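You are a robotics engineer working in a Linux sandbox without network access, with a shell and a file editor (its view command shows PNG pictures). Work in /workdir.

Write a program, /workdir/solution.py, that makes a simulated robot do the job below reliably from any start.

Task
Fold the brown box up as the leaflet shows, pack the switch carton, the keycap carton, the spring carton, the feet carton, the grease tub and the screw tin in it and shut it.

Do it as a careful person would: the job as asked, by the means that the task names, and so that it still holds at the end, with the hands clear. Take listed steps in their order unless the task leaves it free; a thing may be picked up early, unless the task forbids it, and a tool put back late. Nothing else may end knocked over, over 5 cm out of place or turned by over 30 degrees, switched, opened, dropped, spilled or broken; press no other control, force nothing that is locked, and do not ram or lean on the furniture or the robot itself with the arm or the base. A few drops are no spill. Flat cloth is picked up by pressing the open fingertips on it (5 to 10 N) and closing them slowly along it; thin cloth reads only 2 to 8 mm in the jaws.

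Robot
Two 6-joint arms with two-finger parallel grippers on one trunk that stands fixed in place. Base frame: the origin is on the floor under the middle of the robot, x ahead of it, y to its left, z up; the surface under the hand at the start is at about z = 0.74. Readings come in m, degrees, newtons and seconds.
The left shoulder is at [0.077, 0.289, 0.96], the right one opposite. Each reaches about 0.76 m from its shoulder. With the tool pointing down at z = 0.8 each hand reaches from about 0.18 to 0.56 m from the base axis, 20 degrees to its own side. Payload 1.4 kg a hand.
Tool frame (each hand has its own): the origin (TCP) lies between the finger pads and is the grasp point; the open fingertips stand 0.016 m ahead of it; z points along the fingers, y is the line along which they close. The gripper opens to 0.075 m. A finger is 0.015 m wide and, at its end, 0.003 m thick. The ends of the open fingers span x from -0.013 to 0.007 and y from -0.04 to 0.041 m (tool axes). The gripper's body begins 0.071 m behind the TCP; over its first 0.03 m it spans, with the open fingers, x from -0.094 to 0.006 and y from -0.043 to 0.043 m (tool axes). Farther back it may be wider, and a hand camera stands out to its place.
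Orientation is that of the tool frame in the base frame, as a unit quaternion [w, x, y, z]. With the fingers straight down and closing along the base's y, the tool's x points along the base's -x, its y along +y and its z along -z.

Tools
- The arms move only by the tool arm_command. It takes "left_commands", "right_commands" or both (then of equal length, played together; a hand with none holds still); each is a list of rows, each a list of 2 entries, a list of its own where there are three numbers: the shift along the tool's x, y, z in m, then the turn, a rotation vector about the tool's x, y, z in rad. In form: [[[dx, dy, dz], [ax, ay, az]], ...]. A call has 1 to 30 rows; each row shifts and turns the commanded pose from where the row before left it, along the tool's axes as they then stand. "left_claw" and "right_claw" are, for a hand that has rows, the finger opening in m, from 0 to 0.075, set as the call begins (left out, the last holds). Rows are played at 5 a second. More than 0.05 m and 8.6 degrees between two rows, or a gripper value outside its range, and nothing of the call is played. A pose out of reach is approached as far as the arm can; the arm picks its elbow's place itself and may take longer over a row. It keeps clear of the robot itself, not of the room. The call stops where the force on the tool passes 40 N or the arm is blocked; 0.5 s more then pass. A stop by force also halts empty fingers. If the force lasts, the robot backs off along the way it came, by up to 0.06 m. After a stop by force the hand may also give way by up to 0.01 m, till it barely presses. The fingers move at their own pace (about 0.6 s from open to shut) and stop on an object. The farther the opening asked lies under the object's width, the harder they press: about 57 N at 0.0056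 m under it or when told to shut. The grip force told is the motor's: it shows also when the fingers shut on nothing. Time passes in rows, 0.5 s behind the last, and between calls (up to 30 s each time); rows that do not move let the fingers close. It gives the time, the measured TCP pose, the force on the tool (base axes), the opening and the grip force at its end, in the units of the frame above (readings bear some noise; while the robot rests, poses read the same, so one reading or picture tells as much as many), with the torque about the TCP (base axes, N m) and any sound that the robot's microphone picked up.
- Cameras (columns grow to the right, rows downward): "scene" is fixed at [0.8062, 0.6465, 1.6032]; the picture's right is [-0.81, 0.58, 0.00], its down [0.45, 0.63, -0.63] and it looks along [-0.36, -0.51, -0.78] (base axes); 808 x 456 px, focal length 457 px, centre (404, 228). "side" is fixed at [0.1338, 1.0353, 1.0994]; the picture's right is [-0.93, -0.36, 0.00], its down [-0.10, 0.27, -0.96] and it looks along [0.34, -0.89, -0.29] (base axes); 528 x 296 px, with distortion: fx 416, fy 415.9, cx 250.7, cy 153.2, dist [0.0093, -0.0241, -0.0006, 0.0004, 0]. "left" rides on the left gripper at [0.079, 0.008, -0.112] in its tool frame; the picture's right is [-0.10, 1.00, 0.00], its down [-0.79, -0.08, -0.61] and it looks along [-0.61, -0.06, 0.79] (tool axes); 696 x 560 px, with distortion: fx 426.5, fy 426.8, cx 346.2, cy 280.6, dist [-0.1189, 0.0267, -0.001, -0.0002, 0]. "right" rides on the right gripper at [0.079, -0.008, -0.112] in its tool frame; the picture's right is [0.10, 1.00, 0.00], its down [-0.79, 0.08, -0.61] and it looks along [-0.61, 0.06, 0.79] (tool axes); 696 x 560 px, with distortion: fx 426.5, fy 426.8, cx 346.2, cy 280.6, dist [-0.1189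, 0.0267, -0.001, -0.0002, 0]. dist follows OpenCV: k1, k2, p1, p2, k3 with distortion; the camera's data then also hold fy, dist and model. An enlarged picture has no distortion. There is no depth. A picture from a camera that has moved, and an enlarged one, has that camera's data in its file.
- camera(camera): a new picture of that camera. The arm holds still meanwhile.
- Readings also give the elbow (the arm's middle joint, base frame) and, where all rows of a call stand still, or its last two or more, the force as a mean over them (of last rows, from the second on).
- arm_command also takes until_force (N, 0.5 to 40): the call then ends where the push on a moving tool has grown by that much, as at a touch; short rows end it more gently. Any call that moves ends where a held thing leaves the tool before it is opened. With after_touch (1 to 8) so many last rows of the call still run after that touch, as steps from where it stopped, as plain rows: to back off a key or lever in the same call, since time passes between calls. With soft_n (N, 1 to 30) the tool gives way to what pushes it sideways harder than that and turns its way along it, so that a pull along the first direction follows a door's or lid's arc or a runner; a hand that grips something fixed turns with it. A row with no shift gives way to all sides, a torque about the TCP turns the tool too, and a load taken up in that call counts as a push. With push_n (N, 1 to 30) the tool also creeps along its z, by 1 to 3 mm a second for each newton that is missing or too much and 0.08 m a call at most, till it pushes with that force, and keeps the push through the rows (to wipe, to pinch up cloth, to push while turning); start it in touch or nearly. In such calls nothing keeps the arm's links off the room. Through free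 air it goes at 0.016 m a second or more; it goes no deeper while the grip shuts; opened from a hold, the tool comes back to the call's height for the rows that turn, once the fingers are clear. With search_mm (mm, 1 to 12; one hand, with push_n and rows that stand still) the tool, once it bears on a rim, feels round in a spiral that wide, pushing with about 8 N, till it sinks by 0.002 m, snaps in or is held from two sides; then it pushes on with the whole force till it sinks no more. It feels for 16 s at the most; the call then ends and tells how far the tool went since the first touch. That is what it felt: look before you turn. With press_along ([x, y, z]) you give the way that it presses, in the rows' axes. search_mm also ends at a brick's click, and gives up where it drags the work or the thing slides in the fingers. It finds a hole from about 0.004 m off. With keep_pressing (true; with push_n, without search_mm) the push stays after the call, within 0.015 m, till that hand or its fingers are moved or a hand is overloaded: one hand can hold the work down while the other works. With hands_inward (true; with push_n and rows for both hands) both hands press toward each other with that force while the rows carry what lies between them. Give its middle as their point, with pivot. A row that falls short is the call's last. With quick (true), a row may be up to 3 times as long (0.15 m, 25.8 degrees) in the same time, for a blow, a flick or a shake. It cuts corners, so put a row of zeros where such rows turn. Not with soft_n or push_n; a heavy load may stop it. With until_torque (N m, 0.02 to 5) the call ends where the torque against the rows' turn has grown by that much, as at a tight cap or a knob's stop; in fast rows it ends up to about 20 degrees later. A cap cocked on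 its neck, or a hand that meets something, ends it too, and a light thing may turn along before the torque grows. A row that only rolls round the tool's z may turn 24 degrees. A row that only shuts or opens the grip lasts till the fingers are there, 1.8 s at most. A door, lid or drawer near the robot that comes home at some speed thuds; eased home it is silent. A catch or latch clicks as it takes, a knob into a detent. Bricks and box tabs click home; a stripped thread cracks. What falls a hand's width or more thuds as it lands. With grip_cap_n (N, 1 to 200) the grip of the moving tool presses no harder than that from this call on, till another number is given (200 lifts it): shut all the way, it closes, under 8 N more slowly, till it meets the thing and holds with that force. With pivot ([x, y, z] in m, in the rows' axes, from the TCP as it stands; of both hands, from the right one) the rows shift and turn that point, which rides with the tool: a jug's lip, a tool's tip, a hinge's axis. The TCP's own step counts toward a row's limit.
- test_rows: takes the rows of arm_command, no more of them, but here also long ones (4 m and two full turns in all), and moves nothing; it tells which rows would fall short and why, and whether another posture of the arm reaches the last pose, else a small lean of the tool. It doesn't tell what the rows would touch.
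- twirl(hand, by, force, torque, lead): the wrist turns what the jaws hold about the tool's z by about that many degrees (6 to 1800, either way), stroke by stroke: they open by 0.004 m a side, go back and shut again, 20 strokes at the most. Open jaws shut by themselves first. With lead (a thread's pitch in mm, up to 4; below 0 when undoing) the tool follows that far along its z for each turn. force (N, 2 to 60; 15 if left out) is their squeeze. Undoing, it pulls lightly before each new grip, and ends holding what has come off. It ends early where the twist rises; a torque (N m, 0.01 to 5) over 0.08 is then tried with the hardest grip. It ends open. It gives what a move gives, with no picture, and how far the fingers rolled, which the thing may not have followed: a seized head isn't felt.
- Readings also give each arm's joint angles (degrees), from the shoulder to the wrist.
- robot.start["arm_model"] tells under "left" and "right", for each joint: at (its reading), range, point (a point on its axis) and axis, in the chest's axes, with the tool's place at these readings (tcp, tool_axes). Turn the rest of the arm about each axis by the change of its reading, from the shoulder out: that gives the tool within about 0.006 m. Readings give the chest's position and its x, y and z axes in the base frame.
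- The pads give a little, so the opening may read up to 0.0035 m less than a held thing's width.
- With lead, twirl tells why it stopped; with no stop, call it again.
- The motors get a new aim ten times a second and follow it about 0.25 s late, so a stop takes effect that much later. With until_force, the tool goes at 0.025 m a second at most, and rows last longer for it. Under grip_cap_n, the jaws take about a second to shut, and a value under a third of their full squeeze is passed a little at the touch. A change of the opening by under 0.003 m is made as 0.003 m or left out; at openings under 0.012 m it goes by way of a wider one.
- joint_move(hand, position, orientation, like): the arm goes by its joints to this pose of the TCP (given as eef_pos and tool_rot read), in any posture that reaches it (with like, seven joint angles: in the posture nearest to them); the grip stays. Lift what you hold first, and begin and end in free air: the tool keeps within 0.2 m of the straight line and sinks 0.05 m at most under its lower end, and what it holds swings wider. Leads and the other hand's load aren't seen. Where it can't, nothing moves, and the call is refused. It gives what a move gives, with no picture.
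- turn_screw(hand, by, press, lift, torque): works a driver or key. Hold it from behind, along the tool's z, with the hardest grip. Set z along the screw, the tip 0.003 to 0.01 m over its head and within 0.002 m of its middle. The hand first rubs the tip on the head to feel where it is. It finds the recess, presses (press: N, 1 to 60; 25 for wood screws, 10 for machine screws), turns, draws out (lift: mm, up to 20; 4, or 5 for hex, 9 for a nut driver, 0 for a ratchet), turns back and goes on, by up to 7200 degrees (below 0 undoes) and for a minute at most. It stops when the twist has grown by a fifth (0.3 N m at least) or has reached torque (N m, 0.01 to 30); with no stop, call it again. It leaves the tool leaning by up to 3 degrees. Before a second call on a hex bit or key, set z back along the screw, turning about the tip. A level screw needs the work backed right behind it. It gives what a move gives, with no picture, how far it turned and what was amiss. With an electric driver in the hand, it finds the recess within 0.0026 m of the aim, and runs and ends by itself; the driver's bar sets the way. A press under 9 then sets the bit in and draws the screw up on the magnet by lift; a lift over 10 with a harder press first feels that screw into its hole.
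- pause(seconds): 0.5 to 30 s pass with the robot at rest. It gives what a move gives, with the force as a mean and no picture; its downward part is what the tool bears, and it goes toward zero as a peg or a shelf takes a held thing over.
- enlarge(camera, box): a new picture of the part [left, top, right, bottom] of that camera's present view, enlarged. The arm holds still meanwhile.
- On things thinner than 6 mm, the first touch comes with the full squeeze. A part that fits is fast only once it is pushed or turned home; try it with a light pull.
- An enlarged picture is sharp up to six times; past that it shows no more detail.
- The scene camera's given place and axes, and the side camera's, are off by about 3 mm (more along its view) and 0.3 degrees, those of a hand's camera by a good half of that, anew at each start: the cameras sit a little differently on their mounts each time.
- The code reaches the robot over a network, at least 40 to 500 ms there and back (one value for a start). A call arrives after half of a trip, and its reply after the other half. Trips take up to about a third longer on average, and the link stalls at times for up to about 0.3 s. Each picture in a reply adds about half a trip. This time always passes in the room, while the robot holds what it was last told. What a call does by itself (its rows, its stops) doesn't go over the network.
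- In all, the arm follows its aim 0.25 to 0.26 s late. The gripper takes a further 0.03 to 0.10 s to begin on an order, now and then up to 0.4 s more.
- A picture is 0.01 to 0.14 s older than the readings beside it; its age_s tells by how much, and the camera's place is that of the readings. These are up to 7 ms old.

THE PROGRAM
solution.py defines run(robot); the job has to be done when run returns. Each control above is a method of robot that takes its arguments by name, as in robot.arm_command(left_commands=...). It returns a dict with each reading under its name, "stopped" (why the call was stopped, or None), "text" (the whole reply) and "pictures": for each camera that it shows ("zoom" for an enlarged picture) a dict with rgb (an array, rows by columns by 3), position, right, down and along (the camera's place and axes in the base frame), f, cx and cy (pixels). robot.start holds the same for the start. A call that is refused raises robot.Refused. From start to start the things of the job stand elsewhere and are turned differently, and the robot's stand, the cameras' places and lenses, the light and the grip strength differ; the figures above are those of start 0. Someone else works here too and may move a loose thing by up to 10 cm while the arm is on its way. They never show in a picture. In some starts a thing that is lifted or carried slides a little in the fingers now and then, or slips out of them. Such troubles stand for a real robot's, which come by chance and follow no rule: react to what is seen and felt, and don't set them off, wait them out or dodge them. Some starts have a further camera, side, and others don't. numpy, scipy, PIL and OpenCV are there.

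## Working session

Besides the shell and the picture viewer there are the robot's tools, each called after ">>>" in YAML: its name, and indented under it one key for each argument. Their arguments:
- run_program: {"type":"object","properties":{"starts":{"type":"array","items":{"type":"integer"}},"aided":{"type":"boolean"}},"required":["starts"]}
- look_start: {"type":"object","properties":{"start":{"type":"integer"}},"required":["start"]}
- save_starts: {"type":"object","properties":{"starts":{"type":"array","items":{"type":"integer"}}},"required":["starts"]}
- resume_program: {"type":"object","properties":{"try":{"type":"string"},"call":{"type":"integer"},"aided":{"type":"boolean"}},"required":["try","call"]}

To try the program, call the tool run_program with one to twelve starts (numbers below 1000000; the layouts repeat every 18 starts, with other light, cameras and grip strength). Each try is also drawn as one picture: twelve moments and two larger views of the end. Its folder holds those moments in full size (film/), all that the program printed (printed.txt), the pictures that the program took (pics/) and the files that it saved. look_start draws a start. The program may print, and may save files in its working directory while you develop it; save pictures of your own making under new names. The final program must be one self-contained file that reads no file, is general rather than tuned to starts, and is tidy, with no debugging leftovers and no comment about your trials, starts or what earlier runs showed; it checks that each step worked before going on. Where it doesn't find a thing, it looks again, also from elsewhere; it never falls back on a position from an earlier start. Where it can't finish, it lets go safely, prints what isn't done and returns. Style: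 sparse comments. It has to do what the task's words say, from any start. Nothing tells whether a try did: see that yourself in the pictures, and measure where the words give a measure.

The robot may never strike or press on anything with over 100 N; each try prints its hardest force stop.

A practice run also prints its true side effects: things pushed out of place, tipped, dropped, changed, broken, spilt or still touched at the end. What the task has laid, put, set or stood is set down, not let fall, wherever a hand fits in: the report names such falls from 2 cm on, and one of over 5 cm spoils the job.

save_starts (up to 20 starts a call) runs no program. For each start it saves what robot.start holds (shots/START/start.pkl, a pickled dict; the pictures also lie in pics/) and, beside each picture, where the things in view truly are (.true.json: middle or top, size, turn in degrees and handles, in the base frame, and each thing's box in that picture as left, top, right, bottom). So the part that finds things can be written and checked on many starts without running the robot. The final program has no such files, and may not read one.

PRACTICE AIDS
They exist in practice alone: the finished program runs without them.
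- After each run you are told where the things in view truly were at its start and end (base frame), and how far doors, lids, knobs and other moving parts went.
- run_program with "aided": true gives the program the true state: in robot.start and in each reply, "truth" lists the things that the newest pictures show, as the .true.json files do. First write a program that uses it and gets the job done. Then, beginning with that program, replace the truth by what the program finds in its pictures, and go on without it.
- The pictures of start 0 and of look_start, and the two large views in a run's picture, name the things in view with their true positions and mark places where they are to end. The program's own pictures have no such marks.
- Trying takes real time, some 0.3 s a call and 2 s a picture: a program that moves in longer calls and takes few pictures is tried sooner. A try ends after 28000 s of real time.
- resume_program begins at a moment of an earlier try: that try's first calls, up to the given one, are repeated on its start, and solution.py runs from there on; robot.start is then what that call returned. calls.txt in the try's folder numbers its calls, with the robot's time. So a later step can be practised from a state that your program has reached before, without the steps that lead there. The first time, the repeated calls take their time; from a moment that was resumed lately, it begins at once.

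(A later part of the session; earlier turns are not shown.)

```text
truly, parts that move: brown box left front ear turns from 90 (shut) to 0 (open) degrees: -0 at the start, -19.9 to 152 on the way, 89.6 at the end; brown box left side turns from 90 (shut) to 0 (open) degrees: 0 at the start, 0 to 144.8 on the way, 89.7 at the end; brown box front wall turns from 90 (shut) to 0 (open) degrees: -0 at the start, -1.5 to 90.6 on the way, 89.5 at the end; brown box wall top turns from 90 (shut) to 0 (open) degrees: -0 at the start, -0.2 to 98.6 on the way, 88 at the end; brown box inner wall turns from 90 (shut) to 0 (open) degrees: -0 at the start, -0.7 to 113 on the way, 91.2 at the end; brown box left back ear turns from 90 (shut) to 0 (open) degrees: 0 at the start, -20.2 to 151.4 on the way, 89.7 at the end; brown box back wall turns from 90 (shut) to 0 (open) degrees: -0 at the start, -0.3 to 90.5 on the way, 87.6 at the end; brown box right front ear turns from 90 (shut) to 0 (open) degrees: -0 at the start, -33.2 to 153.1 on the way, 89.6 at the end
The box is folded, packed and shut.

start 309: the program ran to its end; ended at 1873 s after 891 calls; force stops 1, the hardest at 40 N; side effects: none; picture: runs/101_start309/film.png
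truly, at the start (base frame, m): brown box middle [0.459, 0.234, 0.741], turned -11.0 degrees; switch carton middle [0.357, -0.086, 0.762], turned -91.0 degrees; brown box inside top [0.46, 0.236, 0.743], turned -11.0 degrees; keycap carton middle [0.45, -0.168, 0.763], turned -91.0 degrees; spring carton middle [0.547, -0.089, 0.761], turned -91.0 degrees; feet carton middle [0.355, -0.166, 0.761], turned -91.0 degrees; grease tub middle [0.452, -0.088, 0.762], turned -91.0 degrees; screw tin middle [0.545, -0.169, 0.761], turned -91.0 degrees; brown box left front ear middle [0.314, 0.152, 0.741], turned to -0.0 degrees (shut 90.0, open 0.0); brown box wall top middle [0.434, 0.098, 0.741], turned to -0.0 degrees (shut 90.0, open 0.0); brown box front wall middle [0.439, 0.127, 0.741], turned to -0.0 degrees (shut 90.0, open 0.0); brown box inner wall middle [0.429, 0.069, 0.741], turned to -0.0 degrees (shut 90.0, open 0.0); brown box left side middle [0.333, 0.258, 0.741], turned to 0.0 degrees (shut 90.0, open 0.0); brown box left back ear middle [0.353, 0.363, 0.741], turned to 0.0 degrees (shut 90.0, open 0.0); brown box right front ear middle [0.565, 0.105, 0.741], turned to -0.0 degrees (shut 90.0, open 0.0); brown box back wall middle [0.479, 0.34, 0.741], turned to -0.0 degrees (shut 90.0, open 0.0)
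truly, at the end (base frame, m): brown box middle [0.389, 0.103, 0.741], turned -5.0 degrees; switch carton middle [0.438, 0.138, 0.753], turned -96.0 degrees; brown box inside top [0.389, 0.104, 0.743], turned -5.0 degrees; keycap carton middle [0.333, 0.146, 0.754], turned -96.0 degrees; spring carton middle [0.391, 0.147, 0.752], turned -96.0 degrees; feet carton middle [0.335, 0.086, 0.752], turned 175.0 degrees; grease tub middle [0.432, 0.071, 0.753], turned -5.0 degrees; screw tin middle [0.388, 0.081, 0.752], turned -170.0 degrees; spare parts board middle [0.451, -0.128, 0.746], turned -91.0 degrees; brown box wall top middle [0.382, 0.025, 0.795], turned to 88.1 degrees (shut 90.0, open 0.0); brown box left front ear middle [0.31, 0.031, 0.768], turned to 89.6 degrees (shut 90.0, open 0.0); brown box front wall middle [0.382, 0.021, 0.768], turned to 89.5 degrees (shut 90.0, open 0.0); brown box lid flap middle [0.383, 0.033, 0.775], turned to 88.1 degrees (shut 90.0, open 0.0); brown box inner wall middle [0.382, 0.028, 0.769], turned to 91.1 degrees (shut 90.0, open 0.0); brown box right front ear middle [0.454, 0.018, 0.768], turned to 89.6 degrees (shut 90.0, open 0.0); brown box lid middle [0.39, 0.11, 0.796], turned to 91.5 degrees (shut 90.0, open 0.0)
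truly, parts that move: brown box left front ear turns from 90 (shut) to 0 (open) degrees: -0 at the start, -27.8 to 151.8 on the way, 89.6 at the end; brown box wall top turns from 90 (shut) to 0 (open) degrees: -0 at the start, -0.4 to 97.6 on the way, 88.1 at the end; brown box front wall turns from 90 (shut) to 0 (open) degrees: -0 at the start, -3.9 to 90.5 on the way, 89.5 at the end; brown box inner wall turns from 90 (shut) to 0 (open) degrees: -0 at the start, -0.7 to 112.6 on the way, 91.1 at the end; brown box left side turns from 90 (shut) to 0 (open) degrees: 0 at the start, 0 to 148 on the way, 89.2 at the end; brown box left back ear turns from 90 (shut) to 0 (open) degrees: 0 at the start, -27.8 to 150.4 on the way, 89.5 at the end; brown box right front ear turns from 90 (shut) to 0 (open) degrees: -0 at the start, -28.1 to 145.4 on the way, 89.6 at the end; brown box back wall turns from 90 (shut) to 0 (open) degrees: -0 at the start, -0.7 to 90.5 on the way, 87.6 at the end
Trouble raising the sides: a move was stopped: stopped in row 4 (left hand): the force on the tool passed its limit at 40 N (the readings are from after the stop); the commanded pose is now the measured one.
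The box is folded, packed and shut.

start 310: the program ran to its end; ended at 1577 s after 818 calls; force stops 0; side effects: none; picture: runs/101_start310/film.png
truly, at the start (base frame, m): brown box middle [0.457, 0.197, 0.741], turned -11.0 degrees; switch carton middle [0.389, -0.084, 0.762], turned -93.0 degrees; brown box inside top [0.457, 0.199, 0.743], turned -11.0 degrees; keycap carton middle [0.479, -0.169, 0.763], turned -93.0 degrees; spring carton middle [0.579, -0.095, 0.761], turned -93.0 degrees; feet carton middle [0.384, -0.164, 0.761], turned -93.0 degrees; grease tub middle [0.484, -0.089, 0.762], turned -93.0 degrees; screw tin middle [0.574, -0.175, 0.761], turned -93.0 degrees; brown box left front ear middle [0.311, 0.115, 0.741], turned to -0.0 degrees (shut 90.0, open 0.0); brown box left side middle [0.331, 0.221, 0.741], turned to 0.0 degrees (shut 90.0, open 0.0); brown box front wall middle [0.437, 0.091, 0.741], turned to -0.0 degrees (shut 90.0, open 0.0); brown box wall top middle [0.431, 0.061, 0.741], turned to -0.0 degrees (shut 90.0, open 0.0); brown box inner wall middle [0.426, 0.032, 0.741], turned to -0.0 degrees (shut 90.0, open 0.0); brown box left back ear middle [0.351, 0.326, 0.741], turned to 0.0 degrees (shut 90.0, open 0.0); spare parts board middle [0.481, -0.129, 0.746], turned -93.0 degrees; brown box back wall middle [0.477, 0.303, 0.741], turned to -0.0 degrees (shut 90.0, open 0.0)
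truly, at the end (base frame, m): brown box middle [0.376, 0.113, 0.741], turned -2.0 degrees; switch carton middle [0.424, 0.149, 0.753], turned -90.0 degrees; brown box inside top [0.376, 0.114, 0.743], turned -2.0 degrees; keycap carton middle [0.319, 0.152, 0.754], turned -92.0 degrees; spring carton middle [0.377, 0.143, 0.752], turned -91.0 degrees; feet carton middle [0.322, 0.091, 0.752], turned 179.0 degrees; grease tub middle [0.421, 0.084, 0.753], turned -6.0 degrees; screw tin middle [0.376, 0.087, 0.752], turned -171.0 degrees; spare parts board middle [0.481, -0.129, 0.746], turned -93.0 degrees; brown box wall top middle [0.374, 0.034, 0.795], turned to 87.8 degrees (shut 90.0, open 0.0); brown box left front ear middle [0.301, 0.036, 0.768], turned to 89.6 degrees (shut 90.0, open 0.0); brown box front wall middle [0.374, 0.031, 0.768], turned to 89.5 degrees (shut 90.0, open 0.0); brown box lid flap middle [0.374, 0.042, 0.774], turned to 87.9 degrees (shut 90.0, open 0.0); brown box inner wall middle [0.374, 0.038, 0.769], turned to 91.4 degrees (shut 90.0, open 0.0); brown box right front ear middle [0.446, 0.032, 0.768], turned to 89.6 degrees (shut 90.0, open 0.0); brown box lid middle [0.376, 0.12, 0.795], turned to 91.7 degrees (shut 90.0, open 0.0)
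truly, parts that move: brown box left front ear turns from 90 (shut) to 0 (open) degrees: -0 at the start, -20.4 to 151.6 on the way, 89.6 at the end; brown box left side turns from 90 (shut) to 0 (open) degrees: 0 at the start, 0 to 145 on the way, 89.3 at the end; brown box front wall turns from 90 (shut) to 0 (open) degrees: -0 at the start, -1.1 to 90.9 on the way, 89.5 at the end; brown box wall top turns from 90 (shut) to 0 (open) degrees: -0 at the start, -0.2 to 97.6 on the way, 87.8 at the end; brown box inner wall turns from 90 (shut) to 0 (open) degrees: -0 at the start, -0 to 111.6 on the way, 91.4 at the end; brown box left back ear turns from 90 (shut) to 0 (open) degrees: 0 at the start, -20.7 to 151.6 on the way, 89.7 at the end; brown box back wall turns from 90 (shut) to 0 (open) degrees: -0 at the start, -1.1 to 90.5 on the way, 87.6 at the end; brown box left lid wing turns from 90 (shut) to 0 (open) degrees: 0 at the start, 0 to 149.1 on the way, 88.3 at the end
The box is folded, packed and shut.

start 311: the program ran to its end; ended at 1574 s after 794 calls; force stops 0; side effects: none; picture: runs/101_start311/film.png
truly, at the start (base frame, m): brown box middle [0.419, 0.167, 0.741], turned 6.0 degrees; switch carton middle [0.38, -0.085, 0.762], turned -90.0 degrees; brown box inside top [0.419, 0.168, 0.743], turned 6.0 degrees; keycap carton middle [0.475, -0.165, 0.763], turned -90.0 degrees; spring carton middle [0.57, -0.085, 0.761], turned -90.0 degrees; feet carton middle [0.38, -0.165, 0.761], turned -90.0 degrees; grease tub middle [0.475, -0.085, 0.762], turned -90.0 degrees; screw tin middle [0.57, -0.165, 0.761], turned -90.0 degrees; brown box left side middle [0.291, 0.153, 0.741], turned to -0.0 degrees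 (shut 90.0, open 0.0); brown box back wall middle [0.407, 0.274, 0.741], turned to -0.0 degrees (shut 90.0, open 0.0); brown box left back ear middle [0.28, 0.26, 0.741], turned to 0.0 degrees (shut 90.0, open 0.0); spare parts board middle [0.475, -0.125, 0.746], turned -90.0 degrees; brown box front wall middle [0.431, 0.059, 0.741], turned to -0.0 degrees (shut 90.0, open 0.0); brown box left front ear middle [0.303, 0.046, 0.741], turned to -0.0 degrees (shut 90.0, open 0.0); brown box wall top middle [0.434, 0.029, 0.741], turned to -0.0 degrees (shut 90.0, open 0.0); brown box right side middle [0.546, 0.18, 0.741], turned to 0.0 degrees (shut 90.0, open 0.0)
truly, at the end (base frame, m): brown box middle [0.399, 0.104, 0.741], turned -4.0 degrees; switch carton middle [0.448, 0.136, 0.753], turned -94.0 degrees; brown box inside top [0.4, 0.106, 0.743], turned -4.0 degrees; keycap carton middle [0.346, 0.149, 0.754], turned -94.0 degrees; spring carton middle [0.401, 0.136, 0.752], turned -94.0 degrees; feet carton middle [0.346, 0.086, 0.752], turned 177.0 degrees; grease tub middle [0.443, 0.073, 0.753], turned -4.0 degrees; screw tin middle [0.397, 0.082, 0.752], turned -169.0 degrees; brown box left back ear middle [0.333, 0.188, 0.768], turned to 89.7 degrees (shut 90.0, open 0.0); spare parts board middle [0.475, -0.125, 0.746], turned -90.0 degrees; brown box back wall middle [0.406, 0.187, 0.768], turned to 87.6 degrees (shut 90.0, open 0.0); brown box wall top middle [0.393, 0.026, 0.795], turned to 88.0 degrees (shut 90.0, open 0.0); brown box left front ear middle [0.321, 0.032, 0.768], turned to 89.6 degrees (shut 90.0, open 0.0); brown box front wall middle [0.393, 0.023, 0.768], turned to 89.5 degrees (shut 90.0, open 0.0); brown box lid flap middle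 [0.394, 0.034, 0.774], turned to 87.9 degrees (shut 90.0, open 0.0); brown box inner wall middle [0.394, 0.03, 0.769], turned to 91.2 degrees (shut 90.0, open 0.0)
truly, parts that move: brown box left side turns from 90 (shut) to 0 (open) degrees: -0 at the start, -0 to 145.9 on the way, 89.1 at the end; brown box back wall turns from 90 (shut) to 0 (open) degrees: -0 at the start, -1 to 90.5 on the way, 87.6 at the end; brown box left back ear turns from 90 (shut) to 0 (open) degrees: 0 at the start, -23 to 151.7 on the way, 89.7 at the end; brown box front wall turns from 90 (shut) to 0 (open) degrees: -0 at the start, -2.5 to 90.5 on the way, 89.5 at the end; brown box left front ear turns from 90 (shut) to 0 (open) degrees: -0 at the start, -22.7 to 151.5 on the way, 89.6 at the end; brown box wall top turns from 90 (shut) to 0 (open) degrees: -0 at the start, -0.2 to 97.3 on the way, 88 at the end; brown box right side turns from 90 (shut) to 0 (open) degrees: 0 at the start, 0 to 148.7 on the way, 89.3 at the end; brown box inner wall turns from 90 (shut) to 0 (open) degrees: -0 at the start, -0 to 112.1 on the way, 91.2 at the end
The box is folded, packed and shut.
```

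```bash
cd /workdir && sed -n 22,104p pack.py && ls runs/101_start300/pics | tail -14 | tr '\n' ' '; tail -75 runs/101_start300/calls.txt | awk '{printf "%s %s; ", $1, $4}'
```

```text
class Job(Folder):
    def note(self, thing):
        own = thing.at(inv(self.box.frame) @ thing.T)
        self.forget(thing.name)
        if inside(own):
            self.packed[thing.name] = own
        else:
            self.loose[thing.name] = thing

    def forget(self, name):
        self.loose.pop(name, None)
        self.packed.pop(name, None)

    def known(self):
        return {name: thing.at(self.box.frame @ thing.T) for name, thing in self.packed.items()} | self.loose

    def stocktake(self):
        """Looks, from one place after another, for the things whose place isn't known."""
        arm = self.right
        places = [((400, -130, 950), 0, 0), ((380, 30, 930), 10, 45), ((460, -170, 920), 15, 20), None,
                  ((330, -280, 950), 0, -20), ((300, -60, 950), 0, 30), ((480, -30, 930), 25, 35), ((420, 110, 950), 20, 50)]
        for place in places:
            missing = [name for name in SIZES if name not in self.known()]
            if not missing:
                return
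            T = self.home(arm) if place is None else at(place[0], leaning(place[1], place[2], place[2] + 90))
            if self.gap(arm, arm.joints(T), OPEN) < 0.01:
                continue
            self.travel(arm, T, OPEN)
            view = self.rig.picture("right") if place else self.rig.picture("scene", np.array([0.46, -0.05, TABLE]), 0.5)
            for name in missing:
                found = [thing for thing in find_things(view, name)
                         if all(np.linalg.norm(thing.middle - other.middle) > 0.024 for other in self.known().values())]
                if name == ROUND[0] and ROUND[1] in missing:
                    found = sorted(found[:2], key=lambda thing: shine(view, thing))
                    if len(found) < 2 or place in places[:3] and shine(view, found[1]) - shine(view, found[0]) < 0.03:
                        found = []
                elif name == ROUND[1] and ROUND[0] not in self.known():
                    found = []
                if found:
                    self.note(found[0])
            keep(self, view)

    def spot(self, name, near):
        """Finds a thing anew with the hand's camera, near where it was."""
        view = self.rig.picture("right")
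        found = sorted(find_things(view, name, near), key=lambda thing: np.linalg.norm(thing.middle - near))
        self.forget(name)
        if found:
            self.note(found[0])
        keep(self, view, name)
        return bool(found)

    def berth(self, thing, turn, lean, within=200):
        """A place in the box's frame for a thing held that way, within so many mm of its own berth."""
        arm, options, points = self.right, [], next(thing.edges()) * [1, 1, 0]
        for spot in itertools.product(range(-62, 63, 6), range(-36, 57, 6)):
            off = {name: math.dist(spot, middle) for name, middle in BERTHS.items()}
            for yaw in range(0, 360, 30 if thing.round else 90) if off[thing.name] < within else ():
                own = thing.at(pose([*np.divide(spot, 1000), (CARD + thing.size[2]) / 2], rot(EZ, yaw - turn)))
                room = min([0.02] + [other.gap(apply(own.T, points)) for other in self.packed.values()])
                if inside(own, 0.006) and room > 0.005:
                    placed = own.at(self.box.frame @ own.T)
                    options.append((1.5 * min(off[thing.name], 25 + min(off.values())) + 1200 * (0.02 - room), arm, own,
                                    [(gripping(placed, turn, lean, lift), thing.width(turn) + 0.008, self.box) for lift in (0, 0.035, 0.08)]))
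        return self.choose(options, ("table", "base", thing.name), f"a place for the {thing.name}")[1]

    def grip_for(self, thing):
        """How to take a thing so that it can also be set into the box: turn, lean, opening."""
        arm = self.right
        for within, lean, axis in itertools.product((11, 19, 200), (15, 25, 30, 5, 35, 42), (0,) if thing.round else (0, 90)):
            width = thing.size[1 - axis // 90]
            options = [(300 * (0.024 - more) + 5 * np.linalg.norm(rotvec(arm.goal[:3, :3].T @ gripping(thing, turn, lean)[:3, :3])),
                        arm, (turn, lean, width + more), [(gripping(thing, turn, lean, lift), width + more, self.box) for lift in (0, 0.07)])
                       for turn in range(axis, 360, 15 if thing.round else 180) for more in (0.024, 0.012)]
            try:
                way = self.choose(options, ("table", "board", "base", thing.name), f"the {thing.name}")[1]
                self.berth(thing, *way[:2], within)
                return way
            except NoWay:
                continue
        raise NoWay(f"no hand gets at the {thing.name}")

939_right.json 939_right.png 941_right.json 941_right.png 943_right.json 943_right.png 945_zoom.json 945_zoom.png 947_right.json 947_right.png 949_right.json 949_right.png 951_right.json 951_right.png 822 arm_command; 823 arm_command; 824 arm_command; 825 camera; 826 arm_command; 827 camera; 828 arm_command; 829 camera; 830 arm_command; 831 enlarge; 832 arm_command; 833 camera; 834 arm_command; 835 camera; 836 arm_command; 837 camera; 838 arm_command; 839 arm_command; 840 arm_command; 841 arm_command; 842 arm_command; 843 enlarge; 844 arm_command; 845 arm_command; 846 camera; 847 arm_command; 848 camera; 849 arm_command; 850 arm_command; 851 arm_command; 852 camera; 853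 arm_command; 854 camera; 855 arm_command; 856 camera; 857 arm_command; 858 enlarge; 859 arm_command; 860 camera; 861 arm_command; 862 camera; 863 arm_command; 864 camera; 865 arm_command; 866 arm_command; 867 arm_command; 868 arm_command; 869 arm_command; 870 enlarge; 871 arm_command; 872 arm_command; 873 camera; 874 arm_command; 875 camera; 876 arm_command; 877 arm_command; 878 arm_command; 879 camera; 880 arm_command; 881 camera; 882 arm_command; 883 camera; 884 arm_command; 885 enlarge; 886 arm_command; 887 camera; 888 arm_command; 889 camera; 890 arm_command; 891 camera; 892 arm_command; 893 arm_command; 894 arm_command; 895 arm_command; 896 arm_command; 
```

View /workdir/runs/101_start300/film.png

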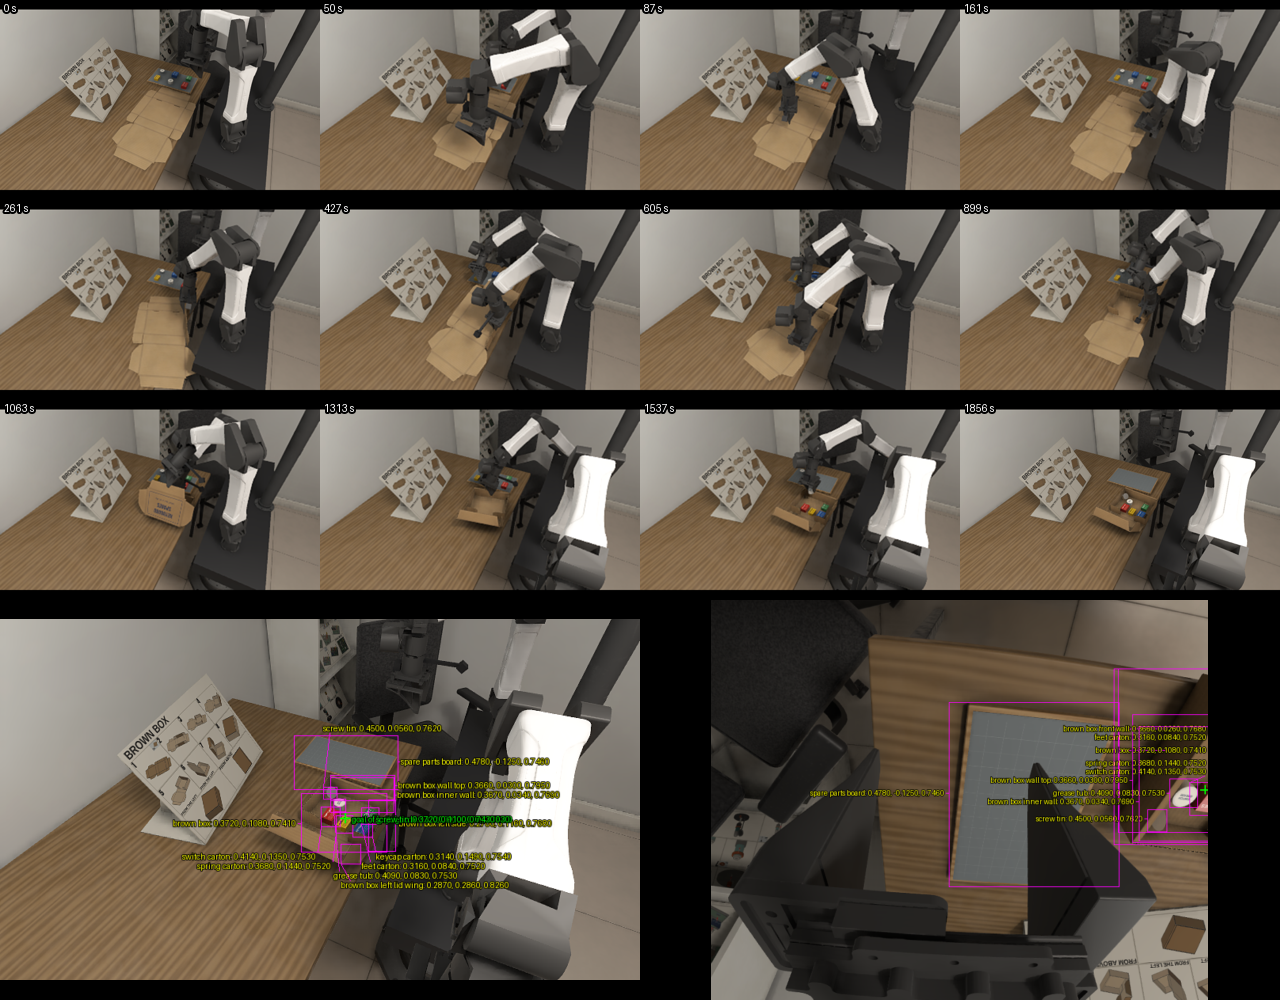

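```bash
cd /workdir && wc -l kin.py see.py things.py act.py job.py fold.py pack.py && grep -n "^def \|^class \|^    def " pack.py
```

```text
   133 kin.py
   510 see.py
   141 things.py
   324 act.py
   404 job.py
   718 fold.py
   266 pack.py
  2496 total
9:def gripping(thing, turn, lean, lift=0.0):
15:def inside(thing, margin=0.0):
22:class Job(Folder):
23:    def note(self, thing):
31:    def forget(self, name):
35:    def known(self):
38:    def stocktake(self):
65:    def spot(self, name, near):
75:    def berth(self, thing, turn, lean, within=200):
89:    def grip_for(self, thing):
105:    def take(self, name):
136:    def set_down(self, thing, turn, lean):
153:    def stow(self, thing, turn, lean):
174:    def pack(self, name):
199:    def lay_down(self, arm):
206:    def let_go(self):
238:    def work(self):
```

```bash
cd /workdir && cat runs/101_start300/printed.txt | cut -c1-220 | tail -30; tail -30 runs/101_start300/calls.txt | cut -c1-200
```

```text
Trouble raising the sides: the right hand has no hold on the far front ear panel.
Trouble packing the feet carton: a move was stopped: stopped in row 7 (right hand): the held thing left the tool; the commanded pose is now the measured one.
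Trouble packing the screw tin: a move was stopped: stopped in row 13 (right hand): the held thing left the tool; the commanded pose is now the measured one.
Trouble packing the screw tin: the right hand can't reach [0.417 0.106 0.965].
Trouble packing the screw tin: the right hand can't reach [0.417 0.106 0.965].
Trouble packing the screw tin: the right hand can't reach [0.417 0.106 0.965].
Trouble packing the screw tin: the right hand can't reach [0.417 0.106 0.965].
Trouble packing the screw tin: the right hand can't reach [0.417 0.106 0.965].
Not done: packing the screw tin, shutting the box.
867 1786.8 s arm_command
868 1788.0 s arm_command
869 1791.2 s arm_command
870 1791.4 s enlarge
871 1798.5 s arm_command
872 1799.7 s arm_command
873 1799.7 s camera
874 1804.7 s arm_command
875 1804.8 s camera
876 1811.9 s arm_command
877 1813.0 s arm_command
878 1818.8 s arm_command
879 1818.8 s camera
880 1823.6 s arm_command
881 1823.6 s camera
882 1827.6 s arm_command
883 1827.6 s camera
884 1831.7 s arm_command
885 1831.7 s enlarge
886 1835.7 s arm_command
887 1835.8 s camera
888 1842.3 s arm_command
889 1842.4 s camera
890 1846.0 s arm_command
891 1846.0 s camera
892 1849.5 s arm_command
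893 1850.6 s arm_command
894 1852.0 s arm_command
895 1853.2 s arm_command
896 1856.4 s arm_command
```

```bash
cd /workdir && cat pack.py
```

```text
# ---------------------------------------------------------------- packing

BERTHS = {"switch carton": (46, 36), "keycap carton": (-56, 36), "spring carton": (-5, 42),
          "feet carton": (-56, -28), "grease tub": (50, -28), "screw tin": (-2, -26)}


def gripping(thing, turn, lean, lift=0.0):
    """The pose that holds a thing by its sides, turned and leaning that far."""
    low = max(0.003, thing.size[2] - 0.02) + 0.008 * math.sin(math.radians(lean))
    return at(1000 * (thing.middle + EZ * (low + lift - thing.size[2] / 2)), thing.T[:3, :3] @ rot(EZ, turn) @ leaning(lean, 0, 90))


def inside(thing, margin=0.0):
    """Whether a thing, given in the box's frame, keeps clear of where the wings and the tuck go."""
    half = thing.size / 2 if thing.round else np.abs(thing.T[:3, :3]) @ thing.size / 2
    (x, y, _), (dx, dy, _) = thing.middle, half + margin
    return abs(x) + dx < 0.088 and y - dy > -0.06 and y + dy < 0.08


class Job(Folder):
    def note(self, thing):
        own = thing.at(inv(self.box.frame) @ thing.T)
        self.forget(thing.name)
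        if inside(own):
            self.packed[thing.name] = own
        else:
            self.loose[thing.name] = thing

    def forget(self, name):
        self.loose.pop(name, None)
        self.packed.pop(name, None)

    def known(self):
        return {name: thing.at(self.box.frame @ thing.T) for name, thing in self.packed.items()} | self.loose

    def stocktake(self):
        """Looks, from one place after another, for the things whose place isn't known."""
        arm = self.right
        places = [((400, -130, 950), 0, 0), ((380, 30, 930), 10, 45), ((460, -170, 920), 15, 20), None,
                  ((330, -280, 950), 0, -20), ((300, -60, 950), 0, 30), ((480, -30, 930), 25, 35), ((420, 110, 950), 20, 50)]
        for place in places:
            missing = [name for name in SIZES if name not in self.known()]
            if not missing:
                return
            T = self.home(arm) if place is None else at(place[0], leaning(place[1], place[2], place[2] + 90))
            if self.gap(arm, arm.joints(T), OPEN) < 0.01:
                continue
            self.travel(arm, T, OPEN)
            view = self.rig.picture("right") if place else self.rig.picture("scene", np.array([0.46, -0.05, TABLE]), 0.5)
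            for name in missing:
                found = [thing for thing in find_things(view, name)
                         if all(np.linalg.norm(thing.middle - other.middle) > 0.024 for other in self.known().values())]
                if name == ROUND[0] and ROUND[1] in missing:
                    found = sorted(found[:2], key=lambda thing: shine(view, thing))
                    if len(found) < 2 or place in places[:3] and shine(view, found[1]) - shine(view, found[0]) < 0.03:
                        found = []
                elif name == ROUND[1] and ROUND[0] not in self.known():
                    found = []
                if found:
                    self.note(found[0])
            keep(self, view)

    def spot(self, name, near):
        """Finds a thing anew with the hand's camera, near where it was."""
        view = self.rig.picture("right")
        found = sorted(find_things(view, name, near), key=lambda thing: np.linalg.norm(thing.middle - near))
        self.forget(name)
        if found:
            self.note(found[0])
        keep(self, view, name)
        return bool(found)

    def berth(self, thing, turn, lean, within=200):
        """A place in the box's frame for a thing held that way, within so many mm of its own berth."""
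        arm, options, points = self.right, [], next(thing.edges()) * [1, 1, 0]
        for spot in itertools.product(range(-62, 63, 6), range(-36, 57, 6)):
            off = {name: math.dist(spot, middle) for name, middle in BERTHS.items()}
            for yaw in range(0, 360, 30 if thing.round else 90) if off[thing.name] < within else ():
                own = thing.at(pose([*np.divide(spot, 1000), (CARD + thing.size[2]) / 2], rot(EZ, yaw - turn)))
                room = min([0.02] + [other.gap(apply(own.T, points)) for other in self.packed.values()])
                if inside(own, 0.006) and room > 0.005:
                    placed = own.at(self.box.frame @ own.T)
                    options.append((1.5 * min(off[thing.name], 25 + min(off.values())) + 1200 * (0.02 - room), arm, own,
                                    [(gripping(placed, turn, lean, lift), thing.width(turn) + 0.008, self.box) for lift in (0, 0.035, 0.08)]))
        return self.choose(options, ("table", "base", thing.name), f"a place for the {thing.name}")[1]

    def grip_for(self, thing):
        """How to take a thing so that it can also be set into the box: turn, lean, opening."""
        arm = self.right
        for within, lean, axis in itertools.product((11, 19, 200), (15, 25, 30, 5, 35, 42), (0,) if thing.round else (0, 90)):
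            width = thing.size[1 - axis // 90]
            options = [(300 * (0.024 - more) + 5 * np.linalg.norm(rotvec(arm.goal[:3, :3].T @ gripping(thing, turn, lean)[:3, :3])),
                        arm, (turn, lean, width + more), [(gripping(thing, turn, lean, lift), width + more, self.box) for lift in (0, 0.07)])
                       for turn in range(axis, 360, 15 if thing.round else 180) for more in (0.024, 0.012)]
            try:
                way = self.choose(options, ("table", "board", "base", thing.name), f"the {thing.name}")[1]
                self.berth(thing, *way[:2], within)
                return way
            except NoWay:
                continue
        raise NoWay(f"no hand gets at the {thing.name}")

    def take(self, name):
        """Lifts a thing by its sides; gives where it stood and how it is held, or None if it isn't where it was."""
        rig, arm = self.rig, self.right
        arm.contact, arm.fix = TIP, np.eye(4)
        for _ in range(4):
            thing = self.loose[name]
            turn, lean, opening = self.grip_for(thing)
            self.travel(arm, gripping(thing, turn, lean, 0.07), opening)
            if not self.spot(name, thing.middle) or name in self.packed:
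                return None
            seen = self.loose[name]
            turn += min((0,) if seen.round else (0, 180), key=lambda by: -np.trace(gripping(seen, turn + by, lean)[:3, :3].T @ arm.goal[:3, :3]))
            if np.linalg.norm(seen.middle - thing.middle) < 0.012 and (seen.size == thing.size).all() and \
                    np.linalg.norm(rotvec(gripping(seen, turn, lean)[:3, :3].T @ arm.goal[:3, :3])) < 0.25:
                break
        else:
            raise Trouble(f"the {name} isn't seen clearly")
        self.forget(name)
        rig.move(arm, gripping(seen, turn, lean, 0.03), step=0.015)
        rig.settle(arm, 0.0015)
        rig.move(arm, gripping(seen, turn, lean), step=0.008)
        if arm.miss[2] > 0.002:
            rig.move(arm, shifted(arm.goal, -min(arm.miss[2], 0.008) * EZ), step=0.004)
        rig.grip(arm, 0.0, 7, grip_cap_n=20)
        state(self, arm)
        if abs(arm.opening - seen.width(turn)) > 0.006:
            raise Trouble(f"the {name} was missed")
        arm.load = apply(inv(gripping(seen, turn, lean)) @ seen.T, block(*np.outer(seen.size, (-0.5, 0, 0.5))))
        rig.move(arm, gripping(seen, turn, lean, 0.012), gripping(seen, turn, lean, 0.06), step=0.01)
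        return seen, turn, lean

    def set_down(self, thing, turn, lean):
        rig, arm = self.rig, self.right
        self.travel(arm, gripping(thing, turn, lean, 0.08))
        if arm.opening < 0.012:
            arm.load = arm.load[:0]
            raise Trouble(f"the {thing.name} has slipped out of the fingers")
        rig.move(arm, gripping(thing, turn, lean, 0.03), step=0.015)
        rig.settle(arm, 0.0015, 2)
        rig.move(arm, gripping(thing, turn, lean, 0.008), gripping(thing, turn, lean, -0.002), step=0.005)
        state(self, arm)
        rig.grip(arm, min(arm.opening + 0.009, OPEN), 3)
        arm.load = arm.load[:0]
        rig.move(arm, gripping(thing, turn, lean, 0.025), step=0.008)
        rig.move(arm, gripping(thing, turn, lean, 0.08), step=0.015)
        rig.grip(arm, OPEN)
        self.spot(thing.name, thing.middle)

    def stow(self, thing, turn, lean):
        """Sets a lifted thing down in the box or, failing that, back where it stood."""
        arm = self.right

        def berth():
            own = self.berth(thing, turn, lean)
            self.travel(arm, gripping(own.at(self.box.frame @ own.T), turn, lean, 0.08))
            before = self.box
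            self.look(arm)
            own = self.berth(thing, turn, lean) if apart(before, self.box) > 0.01 else own
            return own.at(self.box.frame @ own.T)

        for attempt in range(4):
            try:
                return self.set_down(berth() if attempt < 2 else thing, turn, lean)
            except Trouble as trouble:
                log('TROUBLE stow', trouble)
                if attempt == 3 or not len(arm.load):
                    raise
                print(f"Trouble setting the {thing.name} down: {trouble}.")

    def pack(self, name):
        self.unhand()
        for _ in range(4):
            self.bring("packing", 0.025)
            self.stocktake()
            self.stock = BOARD + 0.002
            if name in self.packed:
                return
            if name not in self.loose:
                raise Trouble(f"the {name} is nowhere to be seen")
            try:
                held = self.take(name)
            except NoWay:
                own = self.loose[name].at(inv(self.box.frame) @ self.loose[name].T)
                if (np.abs(own.middle[:2]) > (0.1, 0.07)).any():
                    raise
                self.packed[name] = own
                del self.loose[name]
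                return
            if held:
                self.stow(*held)
        raise Trouble(f"the {name} doesn't get into the box")

    # ------------------------------------------------------------ the whole job

    def lay_down(self, arm):
        """Lowers what a hand carries till it meets whatever lies below."""
        if arm.adrift:
            self.rig.swing(arm, arm.now)
        while arm.miss[2] < 0.004 and apply(arm.goal, arm.load)[:, 2].min() > TABLE:
            self.rig.move(arm, shifted(arm.goal, -0.005 * EZ))

    def let_go(self):
        """Opens both hands and takes them out of the way; the one that holds the box down lowers it and goes last."""
        rig = self.rig
        if list(self.holds) == [self.right] and "front" not in self.locked:
            # An inner wall that springs back would clamp the fingers, and the box would rise with them.
            with contextlib.suppress(Trouble):
                self.weigh(self.left, [("lid", x, 160) for x in (0, -50, 50)], 9)
        if len(self.right.load):
            with contextlib.suppress(Trouble):
                self.lay_down(self.right)
        last = self.weight or next(iter(self.holds), self.left)
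        arms = (self.other(last), last)
        self.box = self.box.but({name: 90 for name in NAMES[1:] if self.box[name] > 110})
        for arm in arms:
            if arm is last and arm in self.holds and abs(self.box["roll"]) > 5 and not arm.adrift:
                with contextlib.suppress(Trouble):
                    self.steer([arm], self.box.but(z=0, roll=0, pitch=0), degrees=2)
            self.holds.pop(arm, None)
            arm.load = arm.load[:0]
            with contextlib.suppress(Trouble):
                rig.press(arm, 0 * EZ, 4)
                rig.grip(arm, min(arm.opening + 0.02, OPEN), grip_cap_n=200)
            with contextlib.suppress(Trouble):
                if arm.adrift:
                    rig.swing(arm, arm.now)
                if self.gap(arm, arm.q, arm.claw) < 0.025 or arm.now[2, 3] < TABLE + 0.06:
                    self.withdraw(arm)
        self.box, self.weight = self.box.but(z=0, roll=0, pitch=0), None
        for arm in arms + arms[:1]:
            with contextlib.suppress(Trouble):
                self.rest(arm)

    def work(self):
        ears, lid = [name for name in NAMES if name.endswith("ear")], ["back", "lid", "tuck"]
        steps = [("finding the blank", self.survey, []), ("raising the sides", self.sides, ["near", "far"]),
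                 ("folding the ears in", self.ears, ears), ("making the front wall", self.wall, ["near", "front", "rim", "inner"]),
                 ("raising the lid", self.back, lid), ("folding the wings", self.wings, lid + ["near wing", "far wing"]),
                 ("folding the tuck", self.tuck, lid)]
        steps += [(f"packing the {name}", functools.partial(self.pack, name), []) for name in SIZES]
        steps += [("shutting the box", self.shut, lid)]
        for i, (what, step, creases) in enumerate(steps):
            if i < self.first: continue  # dev
            for self.attempt in range(6):
                try:
                    if self.attempt and i:
                        spreads = {name: 4 if name in ("rim", "inner", "lid") else LOST for name in creases if name not in self.locked}
                        self.look(*[self.left, self.right] * bool(spreads or self.attempt > 2), afar=True, **spreads)
                    step()
                    break
                except Exception as trouble:
                    print(f"Trouble {what}: {trouble}.")
                    if not isinstance(trouble, Trouble): log(__import__('traceback').format_exc()[-900:])  # dev
                    log('TROUBLE', what, trouble); snap(self, 'trouble', size=0.5); state(self, self.left); state(self, self.right)
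                    if STRICT: raise  # dev
                    self.let_go()
            else:
                print("Not done: " + ", ".join(step[0] for step in steps[i:]) + ".")
                return
            self.first = i + 1; save(self, str(i))  # dev
            if i == self.last: return  # dev
        print("The box is folded, packed and shut.")
```

```bash
cd /workdir && cat things.py
```

```text
# ---------------------------------------------------------------- the things to pack

SIZES = {"switch carton": (46, 34, 20), "keycap carton": (44, 36, 22), "spring carton": (40, 28, 18),
         "feet carton": (38, 32, 18), "grease tub": (34, 34, 20), "screw tin": (36, 36, 18)}
ROUND = ("grease tub", "screw tin")
RING = np.array([rot(EZ, degrees) @ EX for degrees in range(0, 360, 10)])
BOARD = 0.012
PITCH = 0.002
WHITE = math.log(255 + 12)
GROUND = np.stack(np.meshgrid(np.arange(0.25, 0.68, PITCH), np.arange(-0.45, 0.32, PITCH), [TABLE + 0.024], indexing="ij"), -1)[:, :, 0]


class Thing:
    def __init__(self, name, T, size=None, score=0.0):
        self.name, self.T, self.score = name, T, score
        self.size = np.array(SIZES[name]) / 1000 if size is None else size

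    @property
    def middle(self):
        return self.T[:3, 3]

    @property
    def top(self):
        return self.middle + EZ * self.size[2] / 2

    @property
    def round(self):
        return self.size[0] == self.size[1]

    def width(self, turn):
        """How wide it is in a hand that is turned that far from its length."""
        return self.size[1 if self.round else 1 - turn % 180 // 90]

    def at(self, T):
        return Thing(self.name, T, self.size, self.score)

    def gap(self, points):
        p = apply(inv(self.T), points)
        out = np.c_[np.hypot(p[:, 0], p[:, 1]), np.abs(p[:, 2])] - self.size[1:] / 2 if self.round else np.abs(p) - self.size / 2
        return (np.linalg.norm(np.maximum(out, 0), axis=1) + np.minimum(out.max(1), 0)).min()

    def edges(self):
        """Samples of the edges in its own frame: point, direction, and the normals of both faces that meet there."""
        half, out = self.size / 2, []
        if self.round:
            out = [(d * half[0] + EZ * half[2], np.cross(EZ, d), EZ, -EZ) for d in RING]
        else:
            for a, b in itertools.product((EX, -EX, EY, -EY), (EY, -EY, EZ, -EZ)):
                along = np.cross(a, b)
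                if along.any() and not (b[1] and a[1]):
                    n = round(abs(along @ self.size) / 0.004)
                    out += [((a + b + along * (2 * k + 1 - n) / n) * half, along, a, b) for k in range(n)]
        return map(np.array, zip(*out))


def tint(light, name):
    """About 1 where a picture has the thing's colour and 0 round it; for the round ones, how white it is."""
    if name in ROUND:
        # Near the top of its range a picture flattens the differences in brightness.
        return (light.min(-1) + 0.7 * np.exp(8 * (light.min(-1) - WHITE))) / 0.6
    r, g, b = np.moveaxis(light, -1, 0)
    return {"switch carton": (r - g - 0.8 * np.abs(g - b)) / 0.6, "keycap carton": (b - r - 0.15) / 0.5,
            "spring carton": (2 * g - b - r - 0.15 - 2 * np.maximum(g - r, 0)) / 0.55, "feet carton": (g - np.maximum(r, b)) / 0.25}[name]


def patches(view, name):
    """The middles of patches on the table that have the thing's colour and about its size."""
    uv = view.pixels(GROUND)
    shown, colour = view.shows(uv), tint(view.sample(view.light, uv), name)
    if name in ROUND:
        filled = np.where(shown, colour, np.median(colour[shown]) if shown.any() else 0)
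        colour = colour - cv2.medianBlur((24 * filled).astype(np.uint8), 35) / 24
    mask = cv2.morphologyEx(((colour > 0.5) & shown).astype(np.uint8), cv2.MORPH_CLOSE, np.ones((3, 3)))
    _, _, stats, middles = cv2.connectedComponentsWithStats(cv2.morphologyEx(mask, cv2.MORPH_OPEN, np.ones((2, 2))))
    area = stats[:, 4] * (1000 * PITCH) ** 2
    return [GROUND[0, 0] + PITCH * np.r_[middles[i][::-1], 0] for i in np.argsort(-area)
            if i and 130 < area[i] < 3600 and stats[i, 2:4].max() * PITCH < 0.1][:6]


def circle(view, middle, radius):
    uv = view.pixels(middle + radius * RING)
    return view.sample(view.light, uv[:, None])[:, 0][view.shows(uv) | ~view.shows(uv).any()]


def footing(view, middle):
    """The height of what a thing stands on: the board's mat is grey, the table and the card are brown."""
    light = circle(view, middle - 0.018 * EZ, 0.036)
    return TABLE + (BOARD if np.mean(light[:, 0] - light[:, 2] < 0.24) > 0.4 else CARD / 2)


def outline_scores(view, maps, thing, shifts):
    """How well the thing's edges show, for each shift of it."""
    points, along, first, second = thing.edges()
    R, points = thing.T[:3, :3], apply(thing.T, points)
    faces = np.array([((view.T[:3, 3] - points) * (normal @ R.T)).sum(1) > 0 for normal in (first, second)])
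    points, along, outer = points[faces.any(0)], along[faces.any(0)] @ R.T, ~faces.all(0)[faces.any(0)]
    uv = view.pixels(points)
    tangent = view.pixels(points + 0.001 * along) - uv
    out = np.c_[-tangent[:, 1], tangent[:, 0]]
    out *= np.sign((out * (uv - view.pixels(thing.top if thing.round else thing.middle))).sum(1))[:, None]
    uv = view.pixels(points + shifts[:, None])
    score = map_score(view, maps[0], uv[:, outer], out[outer]) + map_score(view, maps[1], uv, out)
    top = view.pixels(apply(thing.T, block((-0.42, 0.42), (-0.42, 0, 0.42), (0.5,)) * thing.size) + shifts[:, None])
    coloured = np.where(view.shows(top), tint(view.sample(view.light, top), thing.name) > 0.4, 1).mean(1)
    return score / (view.shows(uv).sum(1) + 0.3 * len(points)) * (0.5 + 0.5 * coloured)


def find_things(view, name, near=None):
    """Where the picture shows things of this look, the clearest first; with near, only within 0.05 m of there."""
    middles = [m for m in patches(view, name) if near is None or np.linalg.norm((m - near)[:2]) < 0.05]
    if not middles:
        return []
    blur = 0.001 * view.f[0] / np.linalg.norm(middles[0] - view.T[:3, 3])
    grey = edge_maps(view, blur)
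    maps = edge_maps(view, blur, 0.6 * tint(view.light, name)), 0.7 * np.maximum(grey, np.roll(grey, 6, 0))
    shifts = np.array([(a, b, 0) for a in np.arange(-0.021, 0.022, 0.0015) for b in np.arange(-0.021, 0.022, 0.0015)])
    upright = np.array(SIZES[name]) / 1000
    shapes = [(upright, 1), (upright * [0.8, 0.8, 1], 1) if name in ROUND else (upright[[1, 2, 0]], 0.75), (upright[[0, 2, 1]], 0.75)]
    found = []
    for middle in middles:
        foot, best = footing(view, middle), Thing(name, pose(middle))
        for size, weight in shapes:
            for yaw in [0] if size[0] == size[1] else range(0, 180, 5) if best.score < 0.9 * weight else []:
                thing = Thing(name, pose([*middle[:2], foot + size[2] / 2], rot(EZ, yaw)), size)
                scores = weight * outline_scores(view, maps, thing, shifts)
                if scores.max() > best.score:
                    best = Thing(name, shifted(thing.T, shifts[scores.argmax()]), None if thing.round else size, scores.max())
        if name in ROUND:
            inside, outside = (tint(circle(view, best.top, radius), name) for radius in (0.009, 0.03))
            best.score *= np.clip((np.percentile(inside, 60) - np.percentile(outside, 75)) / 0.42, 0, 1)
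        if best.score > (0.42 if name not in ROUND else 0.86 if near is None and foot < TABLE + CARD else 0.72):
            found.append(best)
    return sorted(found, key=lambda thing: -thing.score)


def shine(view, thing):
    """How much a round thing's rim differs from its label: little for the tub, much for the tin."""
    rim, label = (circle(view, thing.top, radius).mean(1) for radius in (0.0155, 0.011))
    return np.median(np.abs(rim - np.percentile(label, 70)))
```

```bash
cd /workdir && ls runs/101_start300/pics | tail -40 | tr '\n' ' '; ls runs/101_start300/; grep -n "stopped\|left the tool" runs/101_start300/calls.txt | head
```

```text
902_zoom.json 902_zoom.png 905_left.json 905_left.png 907_right.json 907_right.png 911_right.json 911_right.png 913_right.json 913_right.png 915_right.json 915_right.png 917_zoom.json 917_zoom.png 919_right.json 919_right.png 921_right.json 921_right.png 923_right.json 923_right.png 929_zoom.json 929_zoom.png 933_left.json 933_left.png 935_right.json 935_right.png 939_right.json 939_right.png 941_right.json 941_right.png 943_right.json 943_right.png 945_zoom.json 945_zoom.png 947_right.json 947_right.png 949_right.json 949_right.png 951_right.json 951_right.png calls.txt
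film
film.png
pics
printed.txt
solution.py
```

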